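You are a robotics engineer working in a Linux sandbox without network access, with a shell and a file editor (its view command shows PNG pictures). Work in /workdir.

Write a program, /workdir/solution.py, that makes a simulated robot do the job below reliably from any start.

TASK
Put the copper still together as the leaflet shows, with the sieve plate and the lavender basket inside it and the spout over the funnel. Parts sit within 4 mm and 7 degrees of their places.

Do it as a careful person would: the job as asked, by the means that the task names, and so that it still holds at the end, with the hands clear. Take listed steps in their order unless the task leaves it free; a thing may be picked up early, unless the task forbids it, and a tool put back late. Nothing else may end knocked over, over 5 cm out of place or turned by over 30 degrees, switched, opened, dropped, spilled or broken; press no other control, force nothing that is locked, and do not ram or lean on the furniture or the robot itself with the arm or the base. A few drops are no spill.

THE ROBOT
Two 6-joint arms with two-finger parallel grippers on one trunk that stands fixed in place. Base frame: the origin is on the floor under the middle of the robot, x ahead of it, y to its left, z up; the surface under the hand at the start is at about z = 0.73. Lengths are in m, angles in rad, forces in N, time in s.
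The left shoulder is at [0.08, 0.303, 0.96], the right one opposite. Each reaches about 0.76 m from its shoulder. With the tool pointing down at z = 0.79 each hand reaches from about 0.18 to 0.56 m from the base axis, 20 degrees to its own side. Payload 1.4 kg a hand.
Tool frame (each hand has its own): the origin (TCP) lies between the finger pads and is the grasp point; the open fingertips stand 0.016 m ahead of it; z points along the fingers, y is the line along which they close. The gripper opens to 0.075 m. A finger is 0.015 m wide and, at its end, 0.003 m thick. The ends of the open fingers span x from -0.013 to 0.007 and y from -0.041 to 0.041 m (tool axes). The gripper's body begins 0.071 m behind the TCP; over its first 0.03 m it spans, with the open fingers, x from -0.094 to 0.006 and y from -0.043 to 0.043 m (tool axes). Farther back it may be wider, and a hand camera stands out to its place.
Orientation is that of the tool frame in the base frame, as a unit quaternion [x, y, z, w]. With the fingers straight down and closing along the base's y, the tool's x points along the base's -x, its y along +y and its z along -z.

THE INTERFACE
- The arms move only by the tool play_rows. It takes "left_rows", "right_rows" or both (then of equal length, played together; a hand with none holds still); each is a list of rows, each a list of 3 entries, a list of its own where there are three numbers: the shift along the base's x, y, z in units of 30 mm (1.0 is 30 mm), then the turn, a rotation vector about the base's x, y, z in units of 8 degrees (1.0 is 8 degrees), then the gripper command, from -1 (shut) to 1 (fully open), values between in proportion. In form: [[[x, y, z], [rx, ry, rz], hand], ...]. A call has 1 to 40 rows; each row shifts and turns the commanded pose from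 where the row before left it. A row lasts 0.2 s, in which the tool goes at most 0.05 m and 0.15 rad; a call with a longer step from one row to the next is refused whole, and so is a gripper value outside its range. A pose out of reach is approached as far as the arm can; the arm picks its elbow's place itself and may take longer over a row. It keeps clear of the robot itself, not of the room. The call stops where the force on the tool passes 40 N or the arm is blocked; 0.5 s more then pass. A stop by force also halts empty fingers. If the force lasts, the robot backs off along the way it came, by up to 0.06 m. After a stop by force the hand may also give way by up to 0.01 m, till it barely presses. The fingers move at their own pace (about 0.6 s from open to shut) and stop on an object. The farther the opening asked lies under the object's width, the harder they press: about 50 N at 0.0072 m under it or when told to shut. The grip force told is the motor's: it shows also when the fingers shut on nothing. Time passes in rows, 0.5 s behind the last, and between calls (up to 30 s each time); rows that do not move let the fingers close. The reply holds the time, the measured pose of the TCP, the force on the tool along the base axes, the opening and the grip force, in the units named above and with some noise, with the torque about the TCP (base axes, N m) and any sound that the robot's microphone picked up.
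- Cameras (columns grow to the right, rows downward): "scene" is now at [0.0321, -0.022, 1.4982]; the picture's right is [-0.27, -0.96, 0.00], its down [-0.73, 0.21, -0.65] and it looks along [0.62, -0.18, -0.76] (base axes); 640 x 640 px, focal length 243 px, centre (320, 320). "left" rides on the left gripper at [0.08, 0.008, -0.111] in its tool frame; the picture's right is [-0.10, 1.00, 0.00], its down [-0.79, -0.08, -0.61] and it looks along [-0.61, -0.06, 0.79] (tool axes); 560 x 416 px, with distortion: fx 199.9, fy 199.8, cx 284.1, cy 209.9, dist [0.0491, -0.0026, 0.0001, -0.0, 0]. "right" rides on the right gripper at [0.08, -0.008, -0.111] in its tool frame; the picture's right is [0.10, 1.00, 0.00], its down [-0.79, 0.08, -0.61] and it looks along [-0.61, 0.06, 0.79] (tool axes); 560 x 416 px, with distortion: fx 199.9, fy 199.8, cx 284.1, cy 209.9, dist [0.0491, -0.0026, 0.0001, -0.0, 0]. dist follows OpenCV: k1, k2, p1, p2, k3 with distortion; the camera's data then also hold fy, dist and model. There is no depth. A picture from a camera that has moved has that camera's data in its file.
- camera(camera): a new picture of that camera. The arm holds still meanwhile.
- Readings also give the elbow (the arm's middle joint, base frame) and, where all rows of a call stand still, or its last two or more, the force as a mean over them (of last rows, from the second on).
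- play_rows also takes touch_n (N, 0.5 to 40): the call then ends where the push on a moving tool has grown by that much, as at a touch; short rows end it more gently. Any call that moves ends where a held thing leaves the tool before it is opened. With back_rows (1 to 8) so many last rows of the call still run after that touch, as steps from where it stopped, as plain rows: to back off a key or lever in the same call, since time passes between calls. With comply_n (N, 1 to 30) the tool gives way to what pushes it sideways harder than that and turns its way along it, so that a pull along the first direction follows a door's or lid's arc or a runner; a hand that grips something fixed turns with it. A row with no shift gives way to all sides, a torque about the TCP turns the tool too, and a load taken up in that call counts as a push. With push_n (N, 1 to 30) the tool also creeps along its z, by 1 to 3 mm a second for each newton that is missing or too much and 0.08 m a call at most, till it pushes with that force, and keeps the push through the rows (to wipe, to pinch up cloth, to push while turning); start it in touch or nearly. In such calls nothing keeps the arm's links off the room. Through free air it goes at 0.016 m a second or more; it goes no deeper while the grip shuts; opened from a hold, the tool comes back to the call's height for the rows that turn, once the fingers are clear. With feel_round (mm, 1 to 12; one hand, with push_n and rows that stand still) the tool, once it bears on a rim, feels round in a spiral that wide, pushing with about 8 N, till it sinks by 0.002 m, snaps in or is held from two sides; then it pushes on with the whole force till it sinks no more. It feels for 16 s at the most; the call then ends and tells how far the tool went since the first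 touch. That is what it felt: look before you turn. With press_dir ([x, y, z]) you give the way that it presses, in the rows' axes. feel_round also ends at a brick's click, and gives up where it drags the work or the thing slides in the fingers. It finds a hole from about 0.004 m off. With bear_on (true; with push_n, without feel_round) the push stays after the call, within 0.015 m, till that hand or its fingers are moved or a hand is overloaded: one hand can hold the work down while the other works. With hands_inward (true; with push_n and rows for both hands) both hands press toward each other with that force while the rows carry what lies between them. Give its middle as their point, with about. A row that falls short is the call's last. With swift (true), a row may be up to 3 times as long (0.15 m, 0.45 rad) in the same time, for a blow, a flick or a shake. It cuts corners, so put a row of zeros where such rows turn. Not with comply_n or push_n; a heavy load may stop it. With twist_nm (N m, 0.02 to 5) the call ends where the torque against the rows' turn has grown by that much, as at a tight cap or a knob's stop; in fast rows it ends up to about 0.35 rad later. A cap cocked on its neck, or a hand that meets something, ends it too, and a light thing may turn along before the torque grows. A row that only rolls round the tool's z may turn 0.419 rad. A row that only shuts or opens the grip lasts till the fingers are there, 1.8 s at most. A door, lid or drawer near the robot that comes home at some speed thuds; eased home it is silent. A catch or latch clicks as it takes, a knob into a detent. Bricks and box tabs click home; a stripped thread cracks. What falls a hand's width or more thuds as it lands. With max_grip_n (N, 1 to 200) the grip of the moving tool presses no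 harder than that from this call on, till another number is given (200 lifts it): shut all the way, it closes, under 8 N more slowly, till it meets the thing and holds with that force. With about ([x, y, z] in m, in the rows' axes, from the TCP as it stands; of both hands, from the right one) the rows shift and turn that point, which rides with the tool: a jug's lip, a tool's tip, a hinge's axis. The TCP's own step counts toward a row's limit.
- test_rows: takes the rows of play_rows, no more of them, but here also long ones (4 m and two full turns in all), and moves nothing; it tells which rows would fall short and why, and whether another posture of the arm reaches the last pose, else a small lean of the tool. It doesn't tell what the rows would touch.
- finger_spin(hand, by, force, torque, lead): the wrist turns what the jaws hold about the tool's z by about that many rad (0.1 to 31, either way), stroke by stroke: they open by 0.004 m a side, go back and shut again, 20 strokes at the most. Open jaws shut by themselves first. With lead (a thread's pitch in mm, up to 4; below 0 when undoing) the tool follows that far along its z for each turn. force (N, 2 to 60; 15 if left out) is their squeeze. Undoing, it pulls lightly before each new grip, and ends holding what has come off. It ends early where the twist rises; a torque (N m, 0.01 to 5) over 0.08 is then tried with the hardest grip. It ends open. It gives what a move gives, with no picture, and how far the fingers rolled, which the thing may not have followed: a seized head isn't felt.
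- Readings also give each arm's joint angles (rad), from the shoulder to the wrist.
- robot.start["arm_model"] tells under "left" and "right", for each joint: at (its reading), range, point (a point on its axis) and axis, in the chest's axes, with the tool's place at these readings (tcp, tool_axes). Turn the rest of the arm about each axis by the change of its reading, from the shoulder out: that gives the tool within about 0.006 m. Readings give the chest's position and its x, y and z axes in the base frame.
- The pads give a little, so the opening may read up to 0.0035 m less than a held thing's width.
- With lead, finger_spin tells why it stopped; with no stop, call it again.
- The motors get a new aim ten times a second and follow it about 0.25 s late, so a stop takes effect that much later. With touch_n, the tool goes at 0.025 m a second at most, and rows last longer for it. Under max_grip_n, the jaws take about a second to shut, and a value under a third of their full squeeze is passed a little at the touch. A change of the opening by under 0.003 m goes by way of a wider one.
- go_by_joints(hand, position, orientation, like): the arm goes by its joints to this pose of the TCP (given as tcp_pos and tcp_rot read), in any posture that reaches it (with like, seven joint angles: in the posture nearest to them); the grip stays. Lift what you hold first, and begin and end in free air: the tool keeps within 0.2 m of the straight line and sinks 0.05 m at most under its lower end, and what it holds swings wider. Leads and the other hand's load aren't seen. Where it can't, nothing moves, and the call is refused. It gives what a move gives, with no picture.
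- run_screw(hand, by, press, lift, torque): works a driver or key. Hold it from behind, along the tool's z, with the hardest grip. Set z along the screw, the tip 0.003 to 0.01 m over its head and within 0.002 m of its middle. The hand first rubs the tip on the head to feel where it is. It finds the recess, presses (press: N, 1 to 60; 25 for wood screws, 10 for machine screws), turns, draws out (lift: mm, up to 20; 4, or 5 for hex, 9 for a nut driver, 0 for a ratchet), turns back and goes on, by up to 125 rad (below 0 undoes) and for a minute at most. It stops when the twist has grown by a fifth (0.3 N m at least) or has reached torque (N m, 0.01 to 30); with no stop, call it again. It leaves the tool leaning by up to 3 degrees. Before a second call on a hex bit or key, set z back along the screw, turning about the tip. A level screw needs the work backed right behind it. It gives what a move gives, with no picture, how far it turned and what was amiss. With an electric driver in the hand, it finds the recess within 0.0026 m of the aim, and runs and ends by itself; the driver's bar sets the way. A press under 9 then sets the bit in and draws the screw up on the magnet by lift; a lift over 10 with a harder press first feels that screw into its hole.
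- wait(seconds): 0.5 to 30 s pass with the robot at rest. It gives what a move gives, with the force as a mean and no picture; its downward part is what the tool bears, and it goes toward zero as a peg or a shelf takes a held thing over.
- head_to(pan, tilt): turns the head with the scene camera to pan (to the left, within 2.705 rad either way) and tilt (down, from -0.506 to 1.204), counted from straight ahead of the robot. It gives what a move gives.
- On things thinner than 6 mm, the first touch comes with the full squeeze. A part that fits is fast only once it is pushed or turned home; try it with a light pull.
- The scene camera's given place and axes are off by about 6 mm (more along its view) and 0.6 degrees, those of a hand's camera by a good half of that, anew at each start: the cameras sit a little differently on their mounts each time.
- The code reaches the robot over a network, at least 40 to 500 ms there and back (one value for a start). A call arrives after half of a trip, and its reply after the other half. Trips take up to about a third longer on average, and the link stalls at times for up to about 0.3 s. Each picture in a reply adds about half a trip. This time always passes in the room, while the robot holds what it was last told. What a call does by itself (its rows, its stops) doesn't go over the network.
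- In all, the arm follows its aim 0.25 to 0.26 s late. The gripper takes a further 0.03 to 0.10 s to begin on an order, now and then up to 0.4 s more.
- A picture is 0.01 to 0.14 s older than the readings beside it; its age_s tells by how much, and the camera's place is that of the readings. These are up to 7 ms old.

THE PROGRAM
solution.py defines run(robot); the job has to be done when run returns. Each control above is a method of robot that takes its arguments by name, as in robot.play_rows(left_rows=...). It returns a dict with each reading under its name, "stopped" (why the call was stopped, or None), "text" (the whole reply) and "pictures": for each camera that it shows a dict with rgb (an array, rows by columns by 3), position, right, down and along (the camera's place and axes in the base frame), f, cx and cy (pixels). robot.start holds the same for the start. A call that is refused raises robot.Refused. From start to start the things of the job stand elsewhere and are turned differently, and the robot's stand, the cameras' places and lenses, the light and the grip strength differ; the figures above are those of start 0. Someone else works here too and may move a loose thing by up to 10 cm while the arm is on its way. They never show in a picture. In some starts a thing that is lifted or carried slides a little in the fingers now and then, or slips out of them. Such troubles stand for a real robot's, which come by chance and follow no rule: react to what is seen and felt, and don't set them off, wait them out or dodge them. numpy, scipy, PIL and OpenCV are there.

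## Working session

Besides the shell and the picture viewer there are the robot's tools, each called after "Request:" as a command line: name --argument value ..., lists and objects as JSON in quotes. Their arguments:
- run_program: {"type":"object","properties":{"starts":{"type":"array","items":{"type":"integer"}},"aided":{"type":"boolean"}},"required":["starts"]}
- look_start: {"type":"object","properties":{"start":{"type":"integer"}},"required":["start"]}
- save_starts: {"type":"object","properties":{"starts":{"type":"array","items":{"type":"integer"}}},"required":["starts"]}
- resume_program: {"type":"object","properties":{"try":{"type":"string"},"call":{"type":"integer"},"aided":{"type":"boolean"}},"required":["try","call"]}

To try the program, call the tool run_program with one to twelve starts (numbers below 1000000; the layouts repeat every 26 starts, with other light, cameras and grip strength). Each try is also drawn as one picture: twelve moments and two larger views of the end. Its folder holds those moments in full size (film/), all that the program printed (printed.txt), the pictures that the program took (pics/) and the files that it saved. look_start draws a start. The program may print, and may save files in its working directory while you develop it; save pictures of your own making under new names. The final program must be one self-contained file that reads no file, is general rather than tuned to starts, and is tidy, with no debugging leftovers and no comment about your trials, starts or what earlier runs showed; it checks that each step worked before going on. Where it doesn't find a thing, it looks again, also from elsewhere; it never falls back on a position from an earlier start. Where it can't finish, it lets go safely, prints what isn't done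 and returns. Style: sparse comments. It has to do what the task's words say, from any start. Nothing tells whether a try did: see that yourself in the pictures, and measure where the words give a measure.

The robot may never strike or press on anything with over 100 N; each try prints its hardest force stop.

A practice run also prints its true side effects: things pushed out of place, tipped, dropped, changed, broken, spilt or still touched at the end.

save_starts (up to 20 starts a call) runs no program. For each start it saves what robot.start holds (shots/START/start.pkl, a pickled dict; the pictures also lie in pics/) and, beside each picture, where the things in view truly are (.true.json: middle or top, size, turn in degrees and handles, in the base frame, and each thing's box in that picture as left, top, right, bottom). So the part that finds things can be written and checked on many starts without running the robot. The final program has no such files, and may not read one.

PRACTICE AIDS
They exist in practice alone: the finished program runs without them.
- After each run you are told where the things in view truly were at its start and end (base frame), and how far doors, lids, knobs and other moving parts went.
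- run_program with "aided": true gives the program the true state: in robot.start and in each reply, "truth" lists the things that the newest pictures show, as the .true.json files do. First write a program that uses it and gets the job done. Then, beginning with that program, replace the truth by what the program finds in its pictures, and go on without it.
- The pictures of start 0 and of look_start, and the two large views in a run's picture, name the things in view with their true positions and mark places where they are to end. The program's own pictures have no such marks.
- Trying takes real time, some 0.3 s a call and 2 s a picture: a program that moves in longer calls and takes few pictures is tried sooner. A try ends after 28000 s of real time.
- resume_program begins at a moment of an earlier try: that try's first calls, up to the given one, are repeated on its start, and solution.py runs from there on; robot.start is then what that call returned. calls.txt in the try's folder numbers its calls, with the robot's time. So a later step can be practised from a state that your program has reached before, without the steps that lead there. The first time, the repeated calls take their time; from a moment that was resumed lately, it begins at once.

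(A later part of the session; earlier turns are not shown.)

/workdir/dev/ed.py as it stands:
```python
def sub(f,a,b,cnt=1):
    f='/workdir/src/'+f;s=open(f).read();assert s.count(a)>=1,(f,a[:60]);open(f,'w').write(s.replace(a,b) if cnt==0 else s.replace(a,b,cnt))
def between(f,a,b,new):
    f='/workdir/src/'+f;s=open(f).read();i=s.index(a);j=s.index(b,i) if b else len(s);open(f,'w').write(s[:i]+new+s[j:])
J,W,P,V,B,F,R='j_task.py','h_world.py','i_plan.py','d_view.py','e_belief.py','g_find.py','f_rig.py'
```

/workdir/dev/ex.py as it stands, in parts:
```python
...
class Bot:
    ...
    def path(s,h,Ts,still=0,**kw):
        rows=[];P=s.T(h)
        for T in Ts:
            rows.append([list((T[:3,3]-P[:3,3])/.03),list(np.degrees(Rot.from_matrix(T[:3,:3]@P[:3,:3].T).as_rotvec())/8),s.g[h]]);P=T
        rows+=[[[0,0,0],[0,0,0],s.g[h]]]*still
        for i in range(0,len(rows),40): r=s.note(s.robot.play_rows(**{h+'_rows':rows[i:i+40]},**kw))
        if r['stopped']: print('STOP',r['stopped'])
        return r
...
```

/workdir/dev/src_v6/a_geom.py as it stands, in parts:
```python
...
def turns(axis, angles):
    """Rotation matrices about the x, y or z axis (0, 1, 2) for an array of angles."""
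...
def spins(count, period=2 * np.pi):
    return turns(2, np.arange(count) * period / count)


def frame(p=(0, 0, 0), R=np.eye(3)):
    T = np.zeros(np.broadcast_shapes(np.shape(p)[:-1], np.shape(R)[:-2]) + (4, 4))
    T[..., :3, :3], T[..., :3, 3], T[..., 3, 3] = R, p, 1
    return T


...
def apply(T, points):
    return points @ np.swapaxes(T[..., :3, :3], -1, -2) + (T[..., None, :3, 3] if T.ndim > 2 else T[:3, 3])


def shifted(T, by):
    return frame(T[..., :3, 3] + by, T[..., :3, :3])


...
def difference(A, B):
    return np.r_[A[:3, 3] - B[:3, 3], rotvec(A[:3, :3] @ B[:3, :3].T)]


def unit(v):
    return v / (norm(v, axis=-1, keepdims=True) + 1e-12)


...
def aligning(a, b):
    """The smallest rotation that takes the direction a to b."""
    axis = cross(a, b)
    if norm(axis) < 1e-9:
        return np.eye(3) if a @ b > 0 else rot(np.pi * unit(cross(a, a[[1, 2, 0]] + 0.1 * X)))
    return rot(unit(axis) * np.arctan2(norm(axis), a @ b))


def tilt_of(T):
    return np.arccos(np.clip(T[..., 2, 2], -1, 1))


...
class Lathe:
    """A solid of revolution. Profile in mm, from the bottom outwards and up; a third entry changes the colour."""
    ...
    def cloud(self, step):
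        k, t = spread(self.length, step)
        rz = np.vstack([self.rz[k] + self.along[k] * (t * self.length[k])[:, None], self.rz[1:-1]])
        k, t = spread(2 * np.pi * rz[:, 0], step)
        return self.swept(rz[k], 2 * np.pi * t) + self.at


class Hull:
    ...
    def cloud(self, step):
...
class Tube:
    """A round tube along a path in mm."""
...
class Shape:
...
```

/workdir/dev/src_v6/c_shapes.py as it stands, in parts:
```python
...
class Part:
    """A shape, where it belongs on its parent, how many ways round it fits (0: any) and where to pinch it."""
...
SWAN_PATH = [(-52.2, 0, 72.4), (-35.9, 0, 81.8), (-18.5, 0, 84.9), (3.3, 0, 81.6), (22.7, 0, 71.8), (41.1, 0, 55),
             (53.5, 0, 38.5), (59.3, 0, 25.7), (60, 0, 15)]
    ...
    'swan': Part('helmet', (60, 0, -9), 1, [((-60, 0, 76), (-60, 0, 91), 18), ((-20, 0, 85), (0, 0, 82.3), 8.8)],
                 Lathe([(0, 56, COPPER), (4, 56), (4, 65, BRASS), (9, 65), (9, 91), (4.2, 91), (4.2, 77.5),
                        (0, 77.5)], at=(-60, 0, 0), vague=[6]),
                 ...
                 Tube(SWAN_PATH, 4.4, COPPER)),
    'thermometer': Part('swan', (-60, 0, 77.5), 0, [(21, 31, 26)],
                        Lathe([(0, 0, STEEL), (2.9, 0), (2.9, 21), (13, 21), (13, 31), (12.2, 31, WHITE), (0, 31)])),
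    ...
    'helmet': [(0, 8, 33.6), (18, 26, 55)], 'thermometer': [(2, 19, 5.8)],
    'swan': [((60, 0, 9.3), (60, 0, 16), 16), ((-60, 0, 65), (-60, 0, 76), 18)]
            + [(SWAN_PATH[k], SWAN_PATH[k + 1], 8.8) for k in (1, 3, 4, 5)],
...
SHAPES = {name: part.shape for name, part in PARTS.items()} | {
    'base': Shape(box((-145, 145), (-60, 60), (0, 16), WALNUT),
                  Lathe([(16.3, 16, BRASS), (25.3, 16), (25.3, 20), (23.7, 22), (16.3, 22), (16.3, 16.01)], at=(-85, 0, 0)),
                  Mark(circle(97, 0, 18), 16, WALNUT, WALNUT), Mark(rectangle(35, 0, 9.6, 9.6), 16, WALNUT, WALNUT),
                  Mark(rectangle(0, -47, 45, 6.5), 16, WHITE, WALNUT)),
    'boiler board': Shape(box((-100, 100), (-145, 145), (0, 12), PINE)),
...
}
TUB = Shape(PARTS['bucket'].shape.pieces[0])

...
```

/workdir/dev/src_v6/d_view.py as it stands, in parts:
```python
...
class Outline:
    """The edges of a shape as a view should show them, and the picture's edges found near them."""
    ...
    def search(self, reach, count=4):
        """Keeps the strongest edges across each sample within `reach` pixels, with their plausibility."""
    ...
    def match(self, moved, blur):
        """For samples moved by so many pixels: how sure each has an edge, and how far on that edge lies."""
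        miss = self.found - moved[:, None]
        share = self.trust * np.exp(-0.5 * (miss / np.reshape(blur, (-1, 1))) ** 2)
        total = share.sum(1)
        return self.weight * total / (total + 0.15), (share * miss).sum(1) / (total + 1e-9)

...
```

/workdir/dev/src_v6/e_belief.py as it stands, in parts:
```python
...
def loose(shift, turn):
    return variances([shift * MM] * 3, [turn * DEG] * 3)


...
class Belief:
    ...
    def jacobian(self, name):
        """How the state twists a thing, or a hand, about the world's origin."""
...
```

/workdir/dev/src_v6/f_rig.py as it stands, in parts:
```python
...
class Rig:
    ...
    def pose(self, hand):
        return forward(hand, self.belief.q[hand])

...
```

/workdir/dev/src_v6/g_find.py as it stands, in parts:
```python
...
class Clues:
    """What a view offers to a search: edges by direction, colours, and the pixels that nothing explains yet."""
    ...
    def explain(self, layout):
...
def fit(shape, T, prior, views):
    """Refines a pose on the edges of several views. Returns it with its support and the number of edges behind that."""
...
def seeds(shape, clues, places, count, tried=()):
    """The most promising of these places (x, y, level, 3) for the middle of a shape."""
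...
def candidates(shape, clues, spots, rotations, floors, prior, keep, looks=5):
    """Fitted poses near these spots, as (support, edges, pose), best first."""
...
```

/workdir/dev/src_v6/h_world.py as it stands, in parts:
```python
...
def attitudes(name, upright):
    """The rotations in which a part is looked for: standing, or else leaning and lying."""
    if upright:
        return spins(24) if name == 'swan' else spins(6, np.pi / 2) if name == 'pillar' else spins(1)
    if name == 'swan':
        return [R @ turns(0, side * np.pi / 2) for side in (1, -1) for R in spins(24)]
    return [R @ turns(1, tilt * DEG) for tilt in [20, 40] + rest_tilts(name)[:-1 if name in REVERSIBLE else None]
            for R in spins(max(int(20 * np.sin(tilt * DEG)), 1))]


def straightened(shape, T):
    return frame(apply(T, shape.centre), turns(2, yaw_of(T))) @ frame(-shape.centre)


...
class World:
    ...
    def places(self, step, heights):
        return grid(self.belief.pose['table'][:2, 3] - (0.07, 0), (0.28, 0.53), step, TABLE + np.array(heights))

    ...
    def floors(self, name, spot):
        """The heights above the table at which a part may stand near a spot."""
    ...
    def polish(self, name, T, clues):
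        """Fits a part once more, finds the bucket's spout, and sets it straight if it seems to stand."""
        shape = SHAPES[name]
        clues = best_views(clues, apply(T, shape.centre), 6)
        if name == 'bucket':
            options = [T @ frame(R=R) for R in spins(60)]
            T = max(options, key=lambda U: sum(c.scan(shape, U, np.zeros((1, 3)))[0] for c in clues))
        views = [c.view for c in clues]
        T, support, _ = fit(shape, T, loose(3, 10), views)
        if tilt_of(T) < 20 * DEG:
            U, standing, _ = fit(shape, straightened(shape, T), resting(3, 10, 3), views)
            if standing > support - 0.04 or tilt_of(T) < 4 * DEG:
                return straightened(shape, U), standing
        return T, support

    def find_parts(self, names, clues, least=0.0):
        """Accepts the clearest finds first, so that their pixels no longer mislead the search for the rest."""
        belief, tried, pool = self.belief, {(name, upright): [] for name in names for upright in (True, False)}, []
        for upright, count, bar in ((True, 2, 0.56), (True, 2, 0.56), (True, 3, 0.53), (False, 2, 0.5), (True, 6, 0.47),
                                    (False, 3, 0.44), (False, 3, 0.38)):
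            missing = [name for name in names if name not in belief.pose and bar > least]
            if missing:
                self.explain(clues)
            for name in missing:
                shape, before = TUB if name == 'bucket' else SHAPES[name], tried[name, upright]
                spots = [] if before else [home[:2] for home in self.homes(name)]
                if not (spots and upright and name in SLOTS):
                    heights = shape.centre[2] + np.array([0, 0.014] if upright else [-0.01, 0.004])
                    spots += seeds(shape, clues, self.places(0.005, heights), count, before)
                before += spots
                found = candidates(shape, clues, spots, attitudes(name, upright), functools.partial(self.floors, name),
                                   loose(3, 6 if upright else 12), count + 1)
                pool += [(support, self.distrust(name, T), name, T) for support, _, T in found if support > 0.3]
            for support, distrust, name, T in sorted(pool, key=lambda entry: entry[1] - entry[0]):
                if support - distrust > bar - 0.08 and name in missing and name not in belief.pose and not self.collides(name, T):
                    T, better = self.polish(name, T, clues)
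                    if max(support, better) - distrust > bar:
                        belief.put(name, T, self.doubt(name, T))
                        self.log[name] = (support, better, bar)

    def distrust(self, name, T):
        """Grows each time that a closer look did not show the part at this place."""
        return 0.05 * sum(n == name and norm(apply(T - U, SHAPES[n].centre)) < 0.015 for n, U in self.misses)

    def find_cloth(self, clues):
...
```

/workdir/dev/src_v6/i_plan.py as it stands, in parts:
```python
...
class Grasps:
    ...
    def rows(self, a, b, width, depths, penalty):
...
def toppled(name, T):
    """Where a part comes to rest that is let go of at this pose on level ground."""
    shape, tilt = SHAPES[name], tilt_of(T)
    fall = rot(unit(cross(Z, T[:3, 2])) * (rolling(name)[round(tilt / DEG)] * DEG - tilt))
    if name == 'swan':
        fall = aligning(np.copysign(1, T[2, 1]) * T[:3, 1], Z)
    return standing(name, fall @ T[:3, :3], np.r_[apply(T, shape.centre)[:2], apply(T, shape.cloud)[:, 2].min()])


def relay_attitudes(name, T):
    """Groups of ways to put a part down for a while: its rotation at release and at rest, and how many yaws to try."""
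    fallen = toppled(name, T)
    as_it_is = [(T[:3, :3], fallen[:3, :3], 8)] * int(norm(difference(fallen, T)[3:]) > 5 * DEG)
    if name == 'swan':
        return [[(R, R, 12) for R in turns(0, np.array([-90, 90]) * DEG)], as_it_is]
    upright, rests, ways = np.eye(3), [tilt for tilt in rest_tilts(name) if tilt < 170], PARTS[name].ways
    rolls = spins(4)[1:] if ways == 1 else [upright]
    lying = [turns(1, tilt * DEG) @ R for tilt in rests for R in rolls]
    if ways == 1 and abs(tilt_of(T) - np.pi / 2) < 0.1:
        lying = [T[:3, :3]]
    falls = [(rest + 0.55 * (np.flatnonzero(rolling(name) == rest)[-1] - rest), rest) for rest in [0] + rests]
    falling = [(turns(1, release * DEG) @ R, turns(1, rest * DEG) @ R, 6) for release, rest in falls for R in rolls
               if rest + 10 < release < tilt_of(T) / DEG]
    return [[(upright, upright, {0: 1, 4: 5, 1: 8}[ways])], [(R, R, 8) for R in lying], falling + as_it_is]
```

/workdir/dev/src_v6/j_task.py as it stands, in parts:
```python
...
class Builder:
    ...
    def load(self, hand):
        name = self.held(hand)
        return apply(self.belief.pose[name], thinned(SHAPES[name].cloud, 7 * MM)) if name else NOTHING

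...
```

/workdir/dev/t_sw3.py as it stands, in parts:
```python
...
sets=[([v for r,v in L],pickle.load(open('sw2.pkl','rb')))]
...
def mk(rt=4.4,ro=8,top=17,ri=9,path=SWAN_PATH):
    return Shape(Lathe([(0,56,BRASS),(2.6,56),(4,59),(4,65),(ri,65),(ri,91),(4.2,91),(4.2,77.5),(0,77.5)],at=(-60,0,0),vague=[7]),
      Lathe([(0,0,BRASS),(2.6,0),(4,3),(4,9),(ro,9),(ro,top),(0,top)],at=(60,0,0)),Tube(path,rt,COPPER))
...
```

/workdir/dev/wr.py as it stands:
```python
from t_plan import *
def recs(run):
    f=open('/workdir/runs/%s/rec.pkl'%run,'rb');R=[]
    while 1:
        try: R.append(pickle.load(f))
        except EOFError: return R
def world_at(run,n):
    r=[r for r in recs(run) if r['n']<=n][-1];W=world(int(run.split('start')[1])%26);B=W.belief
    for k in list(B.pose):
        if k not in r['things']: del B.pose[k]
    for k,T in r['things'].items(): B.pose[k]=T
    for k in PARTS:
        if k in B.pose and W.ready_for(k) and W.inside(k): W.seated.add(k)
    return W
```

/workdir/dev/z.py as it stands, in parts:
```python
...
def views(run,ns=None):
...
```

```bash
cd /workdir/dev; cat > t_sup.py <<'E'
import glob,re,collections,numpy as np,sys
D=collections.defaultdict(list)
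for f in sorted(glob.glob('/workdir/runs/'+sys.argv[1]+'/notes.txt')):
    w0=None
    for l in open(f):
        p=l.split()
        if len(p)>3 and p[2]=='shut': w0=float(p[3])
        if len(p)>3 and p[2] in('lifted','over','near','down'):
            m=re.search(r'\| %s ([\d.]+)/(\d+)'%p[1][:4],l);w=re.search(r' w(\d+)',l)
            if m:
                s,e=float(m[1]),int(m[2]);D[p[1]].append((s,e))
                if s<.42 or e<25 or abs(int(w[1])-w0)>2: print(f.split('/')[3],w0,l.strip()[:150])
for n,v in D.items():
    v=np.array(v);print(n,len(v),np.percentile(v[:,0],[0,2,50]),np.percentile(v[:,1],[0,2,50]))
E
python t_sup.py '02[1-5]*'
```

```text
022_start11 10.9 533 sieve    lifted    F-0 0 -1 w11 | siev 0.65/7 boil 0.44/40 | abs t0 b-t -5.1 0.9 0.6 t0.2
022_start11 10.9 550 sieve    down      e1.2 0.5 0.4 r0.4 F1 1 3 w11 | siev 0.53/24 boil 0.64/209 | true 1 1 33 t2 b-t 0.6 -0.3 -0.6 t0.4
022_start12 10.8 506 basket   down      e0.5 0.5 -0.5 r1.0 F0 -2 1 w11 | bask 0.59/18 colu 0.55/185 | true 1 0 17 t0 b-t -0.9 0.6 -0.6 t1.0
022_start14 16.7 610 helmet   lifted    F-1 0 -1 w17 | helm 0.46/21 | abs t7 b-t 3.1 -4.4 0.5 t7.0
024_start10 10.7 366 sieve    down      e0.8 -0.5 0.5 r0.5 F0 1 2 w11 | siev 0.76/16 boil 0.59/228 | true 0 -1 33 t1 b-t 0.9 0.8 -0.5 t0.4
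024_start18 11.0 415 sieve    down      e1.4 -0.1 1.0 r0.4 F0 -0 3 w11 | siev 0.43/22 boil 0.71/271 | true 1 0 33 t1 b-t -0.2 0.3 -0.0 t0.4
024_start20 10.9 445 basket   down      e1.1 0.7 -0.0 r0.4 F0 -0 2 w11 | bask 0.46/17 colu 0.59/184 | true 1 1 17 t1 b-t -0.5 0.3 -0.0 t0.4
024_start21 10.7 421 sieve    down      e0.2 -1.0 0.1 r0.2 F1 -0 2 w11 | siev 0.41/14 boil 0.62/209 | true 0 1 33 t1 b-t 0.0 -1.4 -0.9 t0.2
024_start23 10.6 411 sieve    down      e0.4 -0.2 0.8 r0.2 F-1 1 2 w11 | siev 0.30/30 boil 0.67/281 | true 1 0 33 t0 b-t 0.1 0.4 -0.2 t0.2
024_start23 24.7 575 thermometer lifted    F0 0 -0 w25 | ther 0.41/89 | abs t0 b-t -3.1 -2.1 0.7 t0.4
025_start2 32.9 49 flask    over      e-1.9 -3.6 30.5 r0.9 F-1 -1 0 w16 | flas 0.11/66 base 0.65/407 | true -12 -103 33 t36 b-t 11.6 2.2 20.6 t0.8
025_start2 32.9 51 flask    near      e3.2 0.6 26.5 r0.5 F0 0 1 w16 | flas 0.11/67 base 0.65/406 | true -6 -99 29 t34 b-t 10.3 2.4 20.6 t0.5
025_start2 32.9 62 flask    near      e18.6 3.3 16.8 r5.6 F2 1 10 w16 | flas 0.02/66 base 0.65/388 | true 2 -97 26 t55 b-t 15.6 2.9 13.8 t5.6
025_start2 32.9 67 flask    down      e4.1 1.8 -4.0 r4.5 F6 1 9 w16 | flas 0.08/40 base 0.18/371 | true 2 -96 16 t88 b-t 1.6 0.5 3.2 t4.5
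025_start2 32.9 120 flask    over      e-0.3 -6.8 30.4 r0.3 F-1 -0 -0 w16 | flas 0.12/66 base 0.73/333 | true -35 -105 51 t91 b-t 17.2 2.8 2.5 t0.2
025_start2 32.9 122 flask    near      e0.3 1.0 26.2 r0.3 F-1 0 0 w16 | flas 0.11/67 base 0.73/331 | true -35 -98 47 t91 b-t 17.8 3.5 2.2 t0.2
025_start2 32.9 126 flask    near      e-0.0 1.4 15.6 r0.8 F1 0 0 w16 | flas 0.13/67 base 0.75/334 | true -35 -98 36 t90 b-t 17.3 3.7 2.6 t0.8
025_start2 32.9 131 flask    down      e-0.2 0.8 0.9 r0.4 F-2 -0 1 w16 | flas 0.11/43 base 0.74/332 | true -35 -98 22 t91 b-t 17.5 3.3 1.8 t0.4
025_start2 17.1 378 pillar   down      e6.3 5.5 -11.1 r2.3 F-0 -2 23 w17 | pill 0.38/54 base 0.50/333 | true 5 -31 44 t1 b-t -3.4 1.6 -23.0 t1.6 LOW flask 0.10/66
025_start2 17.1 382 pillar   near      e-10.7 -7.0 33.6 r5.4 F-0 -0 -1 w17 | pill 0.32/86 base 0.69/329 | true -10 -37 88 t4 b-t -5.2 -1.1 -22.5 t5.3 LOW flask 0.19/5
025_start2 17.1 386 pillar   near      e0.2 -3.0 20.7 r4.0 F1 -0 -1 w17 | pill 0.32/87 base 0.70/332 | true -2 -34 75 t4 b-t -3.8 -1.0 -22.3 t3.7 LOW flask 0.14/56
025_start2 17.1 397 pillar   down      e2.3 -0.7 -9.4 r0.8 F0 -1 -1 w17 | pill 0.38/56 base 0.76/327 | true 1 -35 45 t1 b-t -4.4 0.2 -22.4 t0.8 LOW flask 0.09/66
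025_start2 17.1 399 pillar   near      e-6.8 1.8 28.0 r5.7 F0 1 -0 w17 | pill 0.34/86 base 0.75/330 | true -2 -37 81 t4 b-t -7.0 2.0 -21.1 t5.6 LOW flask 0.30/52
025_start2 17.1 403 pillar   near      e0.3 2.6 22.6 r4.8 F-0 -0 0 w17 | pill 0.28/92 base 0.75/333 | true 3 -36 76 t4 b-t -5.9 1.7 -21.5 t4.8 LOW flask 0.24/56
025_start2 17.1 413 pillar   down      e-1.8 -0.4 -10.0 r0.6 F1 0 2 w17 | pill 0.38/60 base 0.77/321 | true -3 -35 44 t3 b-t -4.3 0.4 -22.0 t0.6 LOW flask 0.11/66
025_start2 17.1 415 pillar   near      e-5.3 -1.8 30.3 r4.7 F-0 -0 -0 w17 | pill 0.34/92 base 0.77/329 | true -2 -34 84 t2 b-t -5.9 -0.8 -21.8 t4.7 LOW flask 0.17/53
025_start2 17.1 419 pillar   near      e-2.6 -0.6 22.3 r4.1 F0 1 0 w17 | pill 0.36/92 base 0.76/330 | true 0 -34 76 t2 b-t -5.6 0.1 -21.7 t4.1 LOW flask 0.19/56
025_start24 10.7 449 sieve    down      e0.2 -0.5 0.2 r0.5 F0 -0 2 w11 | siev 0.48/14 boil 0.55/231 | true -1 1 33 t1 b-t 1.3 -1.4 -0.8 t0.4
025_start25 10.8 440 sieve    down      e0.2 -1.0 1.1 r0.2 F-0 1 2 w11 | siev 0.50/19 boil 0.63/274 | true 0 -1 33 t1 b-t -0.4 0.6 0.1 t0.2
025_start5 10.8 492 sieve    down      e1.5 0.1 0.9 r0.4 F-0 -1 1 w11 | siev 0.47/23 boil 0.68/291 | true 1 -1 33 t0 b-t -0.5 0.9 -0.1 t0.4
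flask 167 [0.02 0.11 0.76] [37.   44.96 75.  ]
pillar 177 [0.28 0.34 0.66] [49.   53.52 87.  ]
burner 117 [0.46   0.4832 0.59  ] [71.   71.64 95.  ]
funnel 113 [0.47 0.57 0.64] [ 61.    88.24 115.  ]
stove 112 [0.55 0.56 0.63] [ 95.  96. 210.]
bucket 134 [0.5  0.5  0.59] [193.   198.94 267.  ]
boiler 103 [0.48   0.5112 0.66  ] [203. 204. 272.]
coil 107 [0.43  0.446 0.64 ] [ 38.   63.6 145. ]
sieve 121 [0.3   0.442 0.64 ] [ 7.  14.8 85. ]
column 106 [0.55  0.561 0.63 ] [140.  142.6 220.5]
basket 104 [0.43 0.46 0.73] [ 17.    32.12 123.  ]
helmet 93 [0.46   0.5468 0.68  ] [ 21.   102.36 122.  ]
swan 110 [0.43   0.4562 0.72  ] [ 48.  56. 142.]
thermometer 83 [0.41   0.5128 0.66  ] [63. 72. 89.]
```

```bash
cd /workdir/dev; cat > /tmp/e1.py <<'E'
import sys; sys.path.insert(0,'/workdir/dev')
from ed import *
S='c_shapes.py'
between(S,"                 Lathe([(0, 56, COPPER), (4, 56)","    'thermometer': Part(",
"""                 Lathe([(0, 56, BRASS), (2.6, 56), (4, 59), (4, 65), (9, 65), (9, 91), (4.2, 91), (4.2, 77.5),
                        (0, 77.5)], at=(-60, 0, 0), vague=[7]),
                 Lathe([(0, 0, BRASS), (2.6, 0), (4, 3), (4, 9), (8, 9), (8, 17), (0, 17)], at=(60, 0, 0)),
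                 Tube(SWAN_PATH, 4.2, COPPER)),
""")
sub(S,"TUB = Shape(","SWAN_SIDES = [aligning(unit(np.array([-0.075, side, -0.1])), Z) for side in (1, -1)]\nTUB = Shape(")
sub(S,"((60, 0, 9.3), (60, 0, 16), 16)","((60, 0, 9), (60, 0, 17), 16)")
sub(W,"return [R @ turns(0, side * np.pi / 2) for side in (1, -1) for R in spins(24)]","return [R @ side for side in SWAN_SIDES for R in spins(36)]")
sub(P,"fall = aligning(np.copysign(1, T[2, 1]) * T[:3, 1], Z)","fall = aligning(T[:3, :3] @ SWAN_SIDES[int(T[2, 1] < 0)][2], Z)")
sub(P,"[[(R, R, 12) for R in turns(0, np.array([-90, 90]) * DEG)], as_it_is]","[[(R, R, 12) for R in SWAN_SIDES], as_it_is]")
sub(W,"""        T, support, _ = fit(shape, T, loose(3, 10), views)
""","""        T, support, _ = fit(shape, T, loose(3, 10), views)
        if name == 'swan' and tilt_of(T) > 20 * DEG:
            T, support = self.refit_swan(T, views)
""")
sub(W,"""    def find_parts(self""","""    def refit_swan(self, T, views):
        \"\"\"A fallen swan neck nearly fits when slid along its bow or sunk into its shadow, so several starts are tried.\"\"\"
        shape, bow = SHAPES['swan'], frame((-0.019, 0, 0.002))
        for angles in (np.arange(-18, 19, 6), (-3, 0, 3)):
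            slid = T @ bow @ frame(R=turns(1, np.array(angles) * DEG)) @ inv(bow)
            lying = [toppled('swan', U) for U in slid]
            lying = [shifted(U, (TABLE + floor - apply(U, shape.cloud)[:, 2].min()) * Z)
                     for U in lying for floor in self.floors('swan', apply(U, shape.centre)[:2])]
            fits = [fit(shape, U, loose(3, 6), views) for U in [*slid, *lying]]
            T, support, _ = max(fits, key=lambda f: f[1] * np.sqrt(f[2]))
        return T, support

    def find_parts(self""")
E
python /tmp/e1.py; cat > t_sw4.py <<'E'
from z import *
from wr import *
def tryfind(run,ns,name='swan',least=.45):
    L=list(views(run,ns));W=world_at(run,ns[-1]);W.belief.pose.pop(name,None);W.log={}
    VS=[v for r,v in L]
    for v in VS: v.blockers=[b for b in v.blockers if b[0]!=name]
    t0=time.process_time();W.find_parts([name],[Clues(v) for v in VS],least)
    t=[r['truth'][name] for r,v in L if name in r['truth']]
    if name in W.belief.pose:
        T=W.belief.pose[name];print(ns,np.round(W.log[name],2),'tilt %.0f/%d'%(tilt_of(T)/DEG,t[-1]['tilt']),((apply(T,np.array([-.0005,0,.0455]))-t[-1]['centre'])*1e3).round(1),'%.0fs'%(time.process_time()-t0),flush=True)
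    else: print(ns,'none',flush=True)
if __name__=='__main__':
  for ns in [[684,686,688,690],[698,700,702],[731,733,735],[795,797,799],[828,830,832],[861,863,865],[888,890,892],[915,917,919],[822,824,826],[789,791,793]]: tryfind('025_start6',ns)
E
time python t_sw4.py; grep -n "swan" ../runs/024_start10/notes.txt | cut -c1-150 | sed -n 1,40p
```

```text
[684, 686, 688, 690] [0.54 0.58 0.5 ] tilt 114/114 [ 0.6 -6.6 -1.3] 17s
[698, 700, 702] [0.5  0.58 0.5 ] tilt 113/114 [-0.7 -5.7 -0.6] 27s
[731, 733, 735] [0.51 0.59 0.5 ] tilt 114/114 [-1.1 -6.1 -0.2] 23s
[795, 797, 799] none
[828, 830, 832] [0.42 0.57 0.5 ] tilt 96/96 [-3.6 -3.3  0.2] 28s
[861, 863, 865] none
[888, 890, 892] [0.51 0.52 0.5 ] tilt 95/96 [-3.6 -3.4  0. ] 26s
[915, 917, 919] none
[822, 824, 826] [0.48 0.49 0.47] tilt 94/96 [-3.6 -3.8 -0.3] 37s
[789, 791, 793] none
211:490 swan     plan right c5.3 lean 30 30 True
212:492 swan     inspect   F-0 1 -1 w36 | swan 0.71/192 | abs t0 b-t 2.8 11.0 0.5 t0.3
213:492 swan     fault 100.56
214:494 swan     hover     e-1.0 -5.8 38.8 r1.0 F-1 0 -0 w36 | swan 0.65/152 helm 0.70/42 | abs t0 b-t 2.5 11.2 0.4 t0.3
215:498 swan     at grasp  e-0.4 0.7 7.7 r0.3 F1 0 -0 w36 | swan 0.67/165 helm 0.73/37 | abs t0 b-t 2.5 11.4 0.4 t0.3
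216:501 swan     shut 17.3 of 18.0 e0.0 0.5 -2.4 r0.3
217:503 swan     lifted    F-1 0 -0 w17 | swan 0.69/167 helm 0.71/45 | abs t1 b-t 3.7 11.4 -0.8 t0.8
218:504 base     SETBACK the swan slipped out of the fingers
219:507 swan     search    F1 -0 0 w30 | helm 0.78/21
220:509 swan     search    F-1 0 0 w30 | 
221:511 swan     search    F-0 -0 -1 w30 | 
222:511 swan     found {} 
223:532 swan     found {'swan': (np.float64(0.4130886637247549), np.float64(0.4493430124752566), 0.38)}
224:532 base     SETBACK no way to take the swan
225:534 swan     inspect   F-3 2 -0 w30 | swan 0.55/132 | abs t114 b-t 2.9 10.3 -1.3 t114.7
226:536 swan     inspect   F-1 0 -1 w30 | swan 0.51/96 helm 0.65/16 | abs t114 b-t 1.9 10.7 -0.7 t114.5
227:536 swan     fault 97.64
228:536 base     SETBACK no way to take the swan
229:538 swan     inspect   F0 1 -0 w30 | swan 0.47/99 helm 0.69/20 | abs t114 b-t 2.1 10.9 -0.9 t113.9
230:540 swan     inspect   F-1 -0 0 w30 | swan 0.53/134 | abs t114 b-t 2.1 10.7 -0.7 t113.6
231:540 swan     fault 97.67
232:540 base     SETBACK no way to take the swan
233:542 swan     inspect   F-2 -0 0 w30 | swan 0.53/132 | abs t114 b-t 2.4 10.2 -0.9 t113.6
234:544 swan     inspect   F-1 1 -1 w30 | swan 0.41/190 | abs t114 b-t 2.3 11.1 -0.3 t114.0
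235:546 swan     inspect   F1 -0 0 w30 | swan 0.54/101 helm 0.69/21 | abs t114 b-t 2.5 10.9 -0.7 t114.0
236:546 swan     fault 97.68
237:546 base     SETBACK no way to take the swan
238:548 swan     inspect   F0 -0 -1 w30 | swan 0.50/102 helm 0.73/21 | abs t114 b-t 2.6 11.0 -1.1 t114.4
239:550 swan     inspect   F4 0 -0 w30 | swan 0.52/138 | abs t114 b-t 2.1 10.6 -0.7 t114.0
240:550 swan     fault 97.72
241:550 base     SETBACK no way to take the swan
242:552 swan     inspect   F1 -1 0 w30 | swan 0.56/131 | abs t114 b-t 2.4 10.1 -1.1 t113.3
243:554 swan     inspect   F-0 1 0 w30 | swan 0.45/187 | abs t114 b-t 2.3 11.0 -0.6 t113.7
244:556 swan     inspect   F1 -1 -0 w30 | swan 0.49/102 helm 0.72/20 | abs t114 b-t 2.5 10.8 -1.0 t113.9
245:556 swan     fault 97.75
246:556 base     SETBACK no way to take the swan
247:558 swan     inspect   F2 -2 -0 w30 | swan 0.52/104 helm 0.76/22 | abs t114 b-t 3.2 11.5 -1.6 t114.5
248:560 swan     inspect   F-2 -1 -0 w30 | swan 0.52/134 | abs t114 b-t 2.3 10.8 -0.8 t114.2
249:560 swan     fault 97.70
250:560 base     SETBACK no way to take the swan
real	4m44.316s
user	4m58.517s
sys	0m0.308s
```

```bash
cd /workdir/dev; cat > t_sw5.py <<'E'
from t_sw4 import *
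Tt=pickle.load(open('sw2.pkl','rb'));sh=SHAPES['swan'];print(sh.centre,sh.cloud.mean(0),sh.radius)
for ns in [[795,797,799],[861,863,865],[915,917,919],[789,791,793]]:
    L=list(views('025_start6',ns));W=world_at('025_start6',ns[-1]);W.belief.pose.pop('swan',None)
    VS=[v for r,v in L]
    for v in VS: v.blockers=[b for b in v.blockers if b[0]!='swan']
    clues=[Clues(v) for v in VS];W.explain(clues)
    sp=seeds(sh,clues,W.places(.005,sh.centre[2]+np.array([-.01,.004])),4)
    print(ns,[(apply(inv(Tt),np.r_[s,.754])*1e3).round()[[0,2]] for s in sp],'true fit',fit(sh,Tt,loose(3,10),VS)[1:])
    sp=seeds(sh,clues,W.places(.005,np.array([.008,.022])),4)
    print('   low',[(apply(inv(Tt),np.r_[s,.754])*1e3).round()[[0,2]] for s in sp])
    f=candidates(sh,clues,sp[:2],attitudes('swan',False),functools.partial(W.floors,'swan'),loose(3,12),3)
    print('   ',[(round(s,2),round(w),(difference(T,Tt)*([1e3]*3+[1/DEG]*3)).round()) for s,w,T in f])
E
time python t_sw5.py
```

```text
[-0.0006  0.      0.0455] [-0.0029 -0.      0.0588] 0.0828868286185226
[795, 797, 799] [array([ 7., 77.]), array([-29.,  75.]), array([39., 61.]), array([37., 98.])] true fit (np.float64(0.42648850147469447), np.float64(502.0323582452265))
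   low [array([-13.,  75.]), array([19., 60.]), array([-48.,  84.]), array([16., 96.])]
    [(np.float64(0.38), 487, array([-1., -3.,  2.,  2., -2.,  3.])), (np.float64(0.33), 506, array([-0.,  1.,  0.,  1., -2., -5.])), (np.float64(0.28), 507, array([ 20., -26.,   2., 133., 120.,  22.]))]
[861, 863, 865] [array([ 6., 66.]), array([38., 51.]), array([-29.,  75.]), array([ 8., 30.])] true fit (np.float64(0.4769115016947733), np.float64(505.2524209277343))
   low [array([-15.,  80.]), array([17., 64.]), array([-50.,  89.]), array([49., 49.])]
    [(np.float64(0.38), 517, array([ 2.,  1., -4., -3.,  1., -3.])), (np.float64(0.37), 506, array([-1., -6.,  6.,  6., -4.,  4.])), (np.float64(0.33), 491, array([  26.,  -30.,   -1., -129., -124.,  -18.]))]
[915, 917, 919] [array([ 4., 71.]), array([33., 49.]), array([-31.,  80.]), array([-24.,  45.])] true fit (np.float64(0.4719171527450647), np.float64(518.2447931500383))
   low [array([-9., 77.]), array([23., 61.]), array([-44.,  86.]), array([52., 40.])]
    [(np.float64(0.41), 521, array([-1., -2.,  2.,  1., -3.,  2.])), (np.float64(0.37), 524, array([ 4.,  3.,  0., -1.,  2., -4.])), (np.float64(0.33), 500, array([ 24., -26.,   5., 129., 122.,  24.]))]
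[789, 791, 793] [array([25., 72.]), array([-10.,  81.]), array([54., 51.]), array([ 18., 107.])] true fit (np.float64(0.44306526658737705), np.float64(479.6387067609657))
   low [array([12., 63.]), array([-23.,  72.]), array([41., 41.]), array([44., 79.])]
    [(np.float64(0.37), 465, array([-1., -2.,  3.,  5., -1.,  5.])), (np.float64(0.32), 498, array([-1.,  3.,  3.,  2., -2., -4.])), (np.float64(0.31), 463, array([  25.,  -26.,    6., -130., -119.,  -30.]))]
real	0m32.913s
user	0m32.777s
sys	0m0.264s
```

```bash
cd /workdir/dev; cat > t_sw6.py <<'E'
from t_sw3 import *
path=np.array(SWAN_PATH,float)
for it in range(3):
    sh=mk(4.2,8,17,9,path);n=len(path);d=np.gradient(path,axis=0);nrm=unit(np.c_[-d[:,2],0*d[:,0],d[:,0]])
    H=np.eye(n+1)*2;b=np.zeros(n+1);st=[]
    for k,(VS,T) in enumerate(sets):
        U,s,w=fit(sh,T,loose(5,10),VS);U,s,w=fit(sh,U,loose(3,10),VS);sets[k]=(VS,U);parts=[]
        for v in VS:
            o=Outline(v,sh,U)
            if not len(o): continue
            o.search(3);sure,miss=o.match(np.zeros(len(o)),1.0);tag=o.rows[:,14];m=tag>=200
            kk=(tag[m]-200).astype(int);t=tag[m]-200-kk;pull=o.jacobian[m,:3]@U[:3,:3]*MM
            A=np.zeros((m.sum(),n+1));i=np.arange(m.sum())
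            A[i,kk]=(1-t)*dot(pull,nrm[kk]);A[i,kk+1]=t*dot(pull,nrm[kk+1]);A[:,n]=dot(pull,o.rows[m,6:9])
            H+=A.T*sure[m]@A;b+=A.T*sure[m]@miss[m]
            best=np.abs(o.found).argmin(1);parts.append(np.c_[tag//100,o.weight,sure,o.trust[np.arange(len(o)),best],np.abs(o.found).min(1)])
        P=np.vstack(parts);st.append('%.2f '%s+' '.join('[%d %.2f tr%.2f d%.1f]'%(P[P[:,0]==j,1].sum(),P[P[:,0]==j,2].sum()/P[P[:,0]==j,1].sum(),np.median(P[P[:,0]==j,3]),np.median(P[P[:,0]==j,4])) for j in range(3)))
    x=np.linalg.solve(H,b);print('\n'.join(st),'\n',x.round(2));path=path+1.5*x[:n,None]*nrm
print(path.round(1).tolist())
E
time python t_sw6.py
```

```text
0.48 [739 0.45 tr0.32 d1.0] [627 0.41 tr0.19 d1.0] [1612 0.62 tr0.75 d0.6]
0.59 [276 0.59 tr0.65 d0.6] [325 0.49 tr0.49 d0.9] [602 0.73 tr0.82 d0.5]
0.67 [199 0.58 tr0.65 d0.4] [102 0.48 tr0.23 d0.6] [637 0.77 tr0.87 d0.3]
0.65 [224 0.57 tr0.59 d0.5] [96 0.42 tr0.13 d0.8] [626 0.76 tr0.83 d0.4]
0.67 [218 0.58 tr0.52 d0.5] [80 0.40 tr0.14 d1.0] [599 0.78 tr0.85 d0.3]
0.69 [219 0.62 tr0.68 d0.5] [127 0.47 tr0.20 d0.8] [550 0.81 tr0.89 d0.3] 
 [ 0.08  0.07  0.1   0.06 -0.14  0.03 -0.11 -0.14  0.23 -0.14]
0.48 [739 0.45 tr0.32 d1.0] [626 0.41 tr0.20 d1.0] [1607 0.62 tr0.76 d0.6]
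0.59 [276 0.59 tr0.64 d0.6] [325 0.50 tr0.50 d0.9] [606 0.72 tr0.82 d0.4]
0.68 [197 0.59 tr0.64 d0.4] [101 0.50 tr0.25 d0.6] [637 0.78 tr0.87 d0.3]
0.66 [230 0.57 tr0.62 d0.4] [94 0.42 tr0.13 d0.8] [624 0.76 tr0.83 d0.4]
0.67 [222 0.58 tr0.52 d0.5] [80 0.41 tr0.12 d0.9] [599 0.78 tr0.85 d0.3]
0.69 [218 0.62 tr0.67 d0.5] [128 0.47 tr0.20 d0.6] [550 0.81 tr0.89 d0.3] 
 [ 0.07  0.05  0.03  0.   -0.02 -0.04 -0.05 -0.06  0.13 -0.14]
0.49 [739 0.45 tr0.32 d1.0] [625 0.41 tr0.21 d1.0] [1607 0.62 tr0.76 d0.6]
0.59 [276 0.59 tr0.65 d0.6] [325 0.50 tr0.51 d0.9] [607 0.72 tr0.82 d0.4]
0.67 [197 0.59 tr0.65 d0.4] [103 0.48 tr0.22 d0.6] [638 0.78 tr0.87 d0.3]
0.65 [230 0.58 tr0.62 d0.4] [91 0.43 tr0.13 d0.8] [624 0.77 tr0.83 d0.4]
0.67 [222 0.58 tr0.51 d0.5] [80 0.41 tr0.15 d0.9] [598 0.78 tr0.85 d0.3]
0.69 [218 0.63 tr0.68 d0.5] [128 0.46 tr0.19 d0.6] [548 0.81 tr0.89 d0.3] 
 [ 0.03  0.02  0.01 -0.   -0.02 -0.03 -0.03 -0.03  0.05 -0.14]
[[-52.3, 0.0, 72.6], [-36.0, 0.0, 82.0], [-18.5, 0.0, 85.1], [3.3, 0.0, 81.7], [22.6, 0.0, 71.6], [41.1, 0.0, 55.0], [53.3, 0.0, 38.4], [59.0, 0.0, 25.6], [60.6, 0.0, 15.1]]
real	0m33.907s
user	0m33.429s
sys	0m0.405s
```

```bash
cd /workdir/dev; cat > /tmp/e2.py <<'E'
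import sys; sys.path.insert(0,'/workdir/dev')
from ed import *
sub(W,"""        return 0.05 * sum(n == name and norm(apply(T - U, SHAPES[n].centre)) < 0.015 for n, U in self.misses)
""","""        misses = sum(n == name and norm(apply(T - U, SHAPES[n].centre)) < 0.015 for n, U in self.misses)
        return 0.05 * misses - faintness(name, T)
""")
sub(W,"""def straightened(""","""def faintness(name, T):
    \"\"\"The share of its edges that a thing loses in the shadow of what it lies on.\"\"\"
    return 0.05 * (name == 'swan' and tilt_of(T) > 1)


def straightened(""")
E
python /tmp/e2.py; time python t_sw4.py
```

```text
[684, 686, 688, 690] [0.54 0.58 0.5 ] tilt 114/114 [ 0.6 -6.6 -1.3] 17s
[698, 700, 702] [0.5  0.58 0.5 ] tilt 113/114 [-0.7 -5.7 -0.6] 26s
[731, 733, 735] [0.51 0.59 0.5 ] tilt 114/114 [-1.1 -6.1 -0.2] 23s
[795, 797, 799] [0.37 0.43 0.47] tilt 95/96 [-3.5 -4.2 -0.7] 32s
[828, 830, 832] [0.42 0.57 0.5 ] tilt 96/96 [-3.6 -3.3  0.2] 27s
[861, 863, 865] [0.37 0.48 0.5 ] tilt 94/96 [-3.  -3.8 -0.2] 25s
[888, 890, 892] [0.51 0.52 0.5 ] tilt 95/96 [-3.6 -3.4  0. ] 26s
[915, 917, 919] [0.35 0.47 0.47] tilt 94/96 [-3.7 -3.9 -0.5] 38s
[822, 824, 826] [0.48 0.49 0.5 ] tilt 94/96 [-3.6 -3.8 -0.3] 23s
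[789, 791, 793] none
real	4m26.891s
user	4m36.478s
sys	0m0.253s
```

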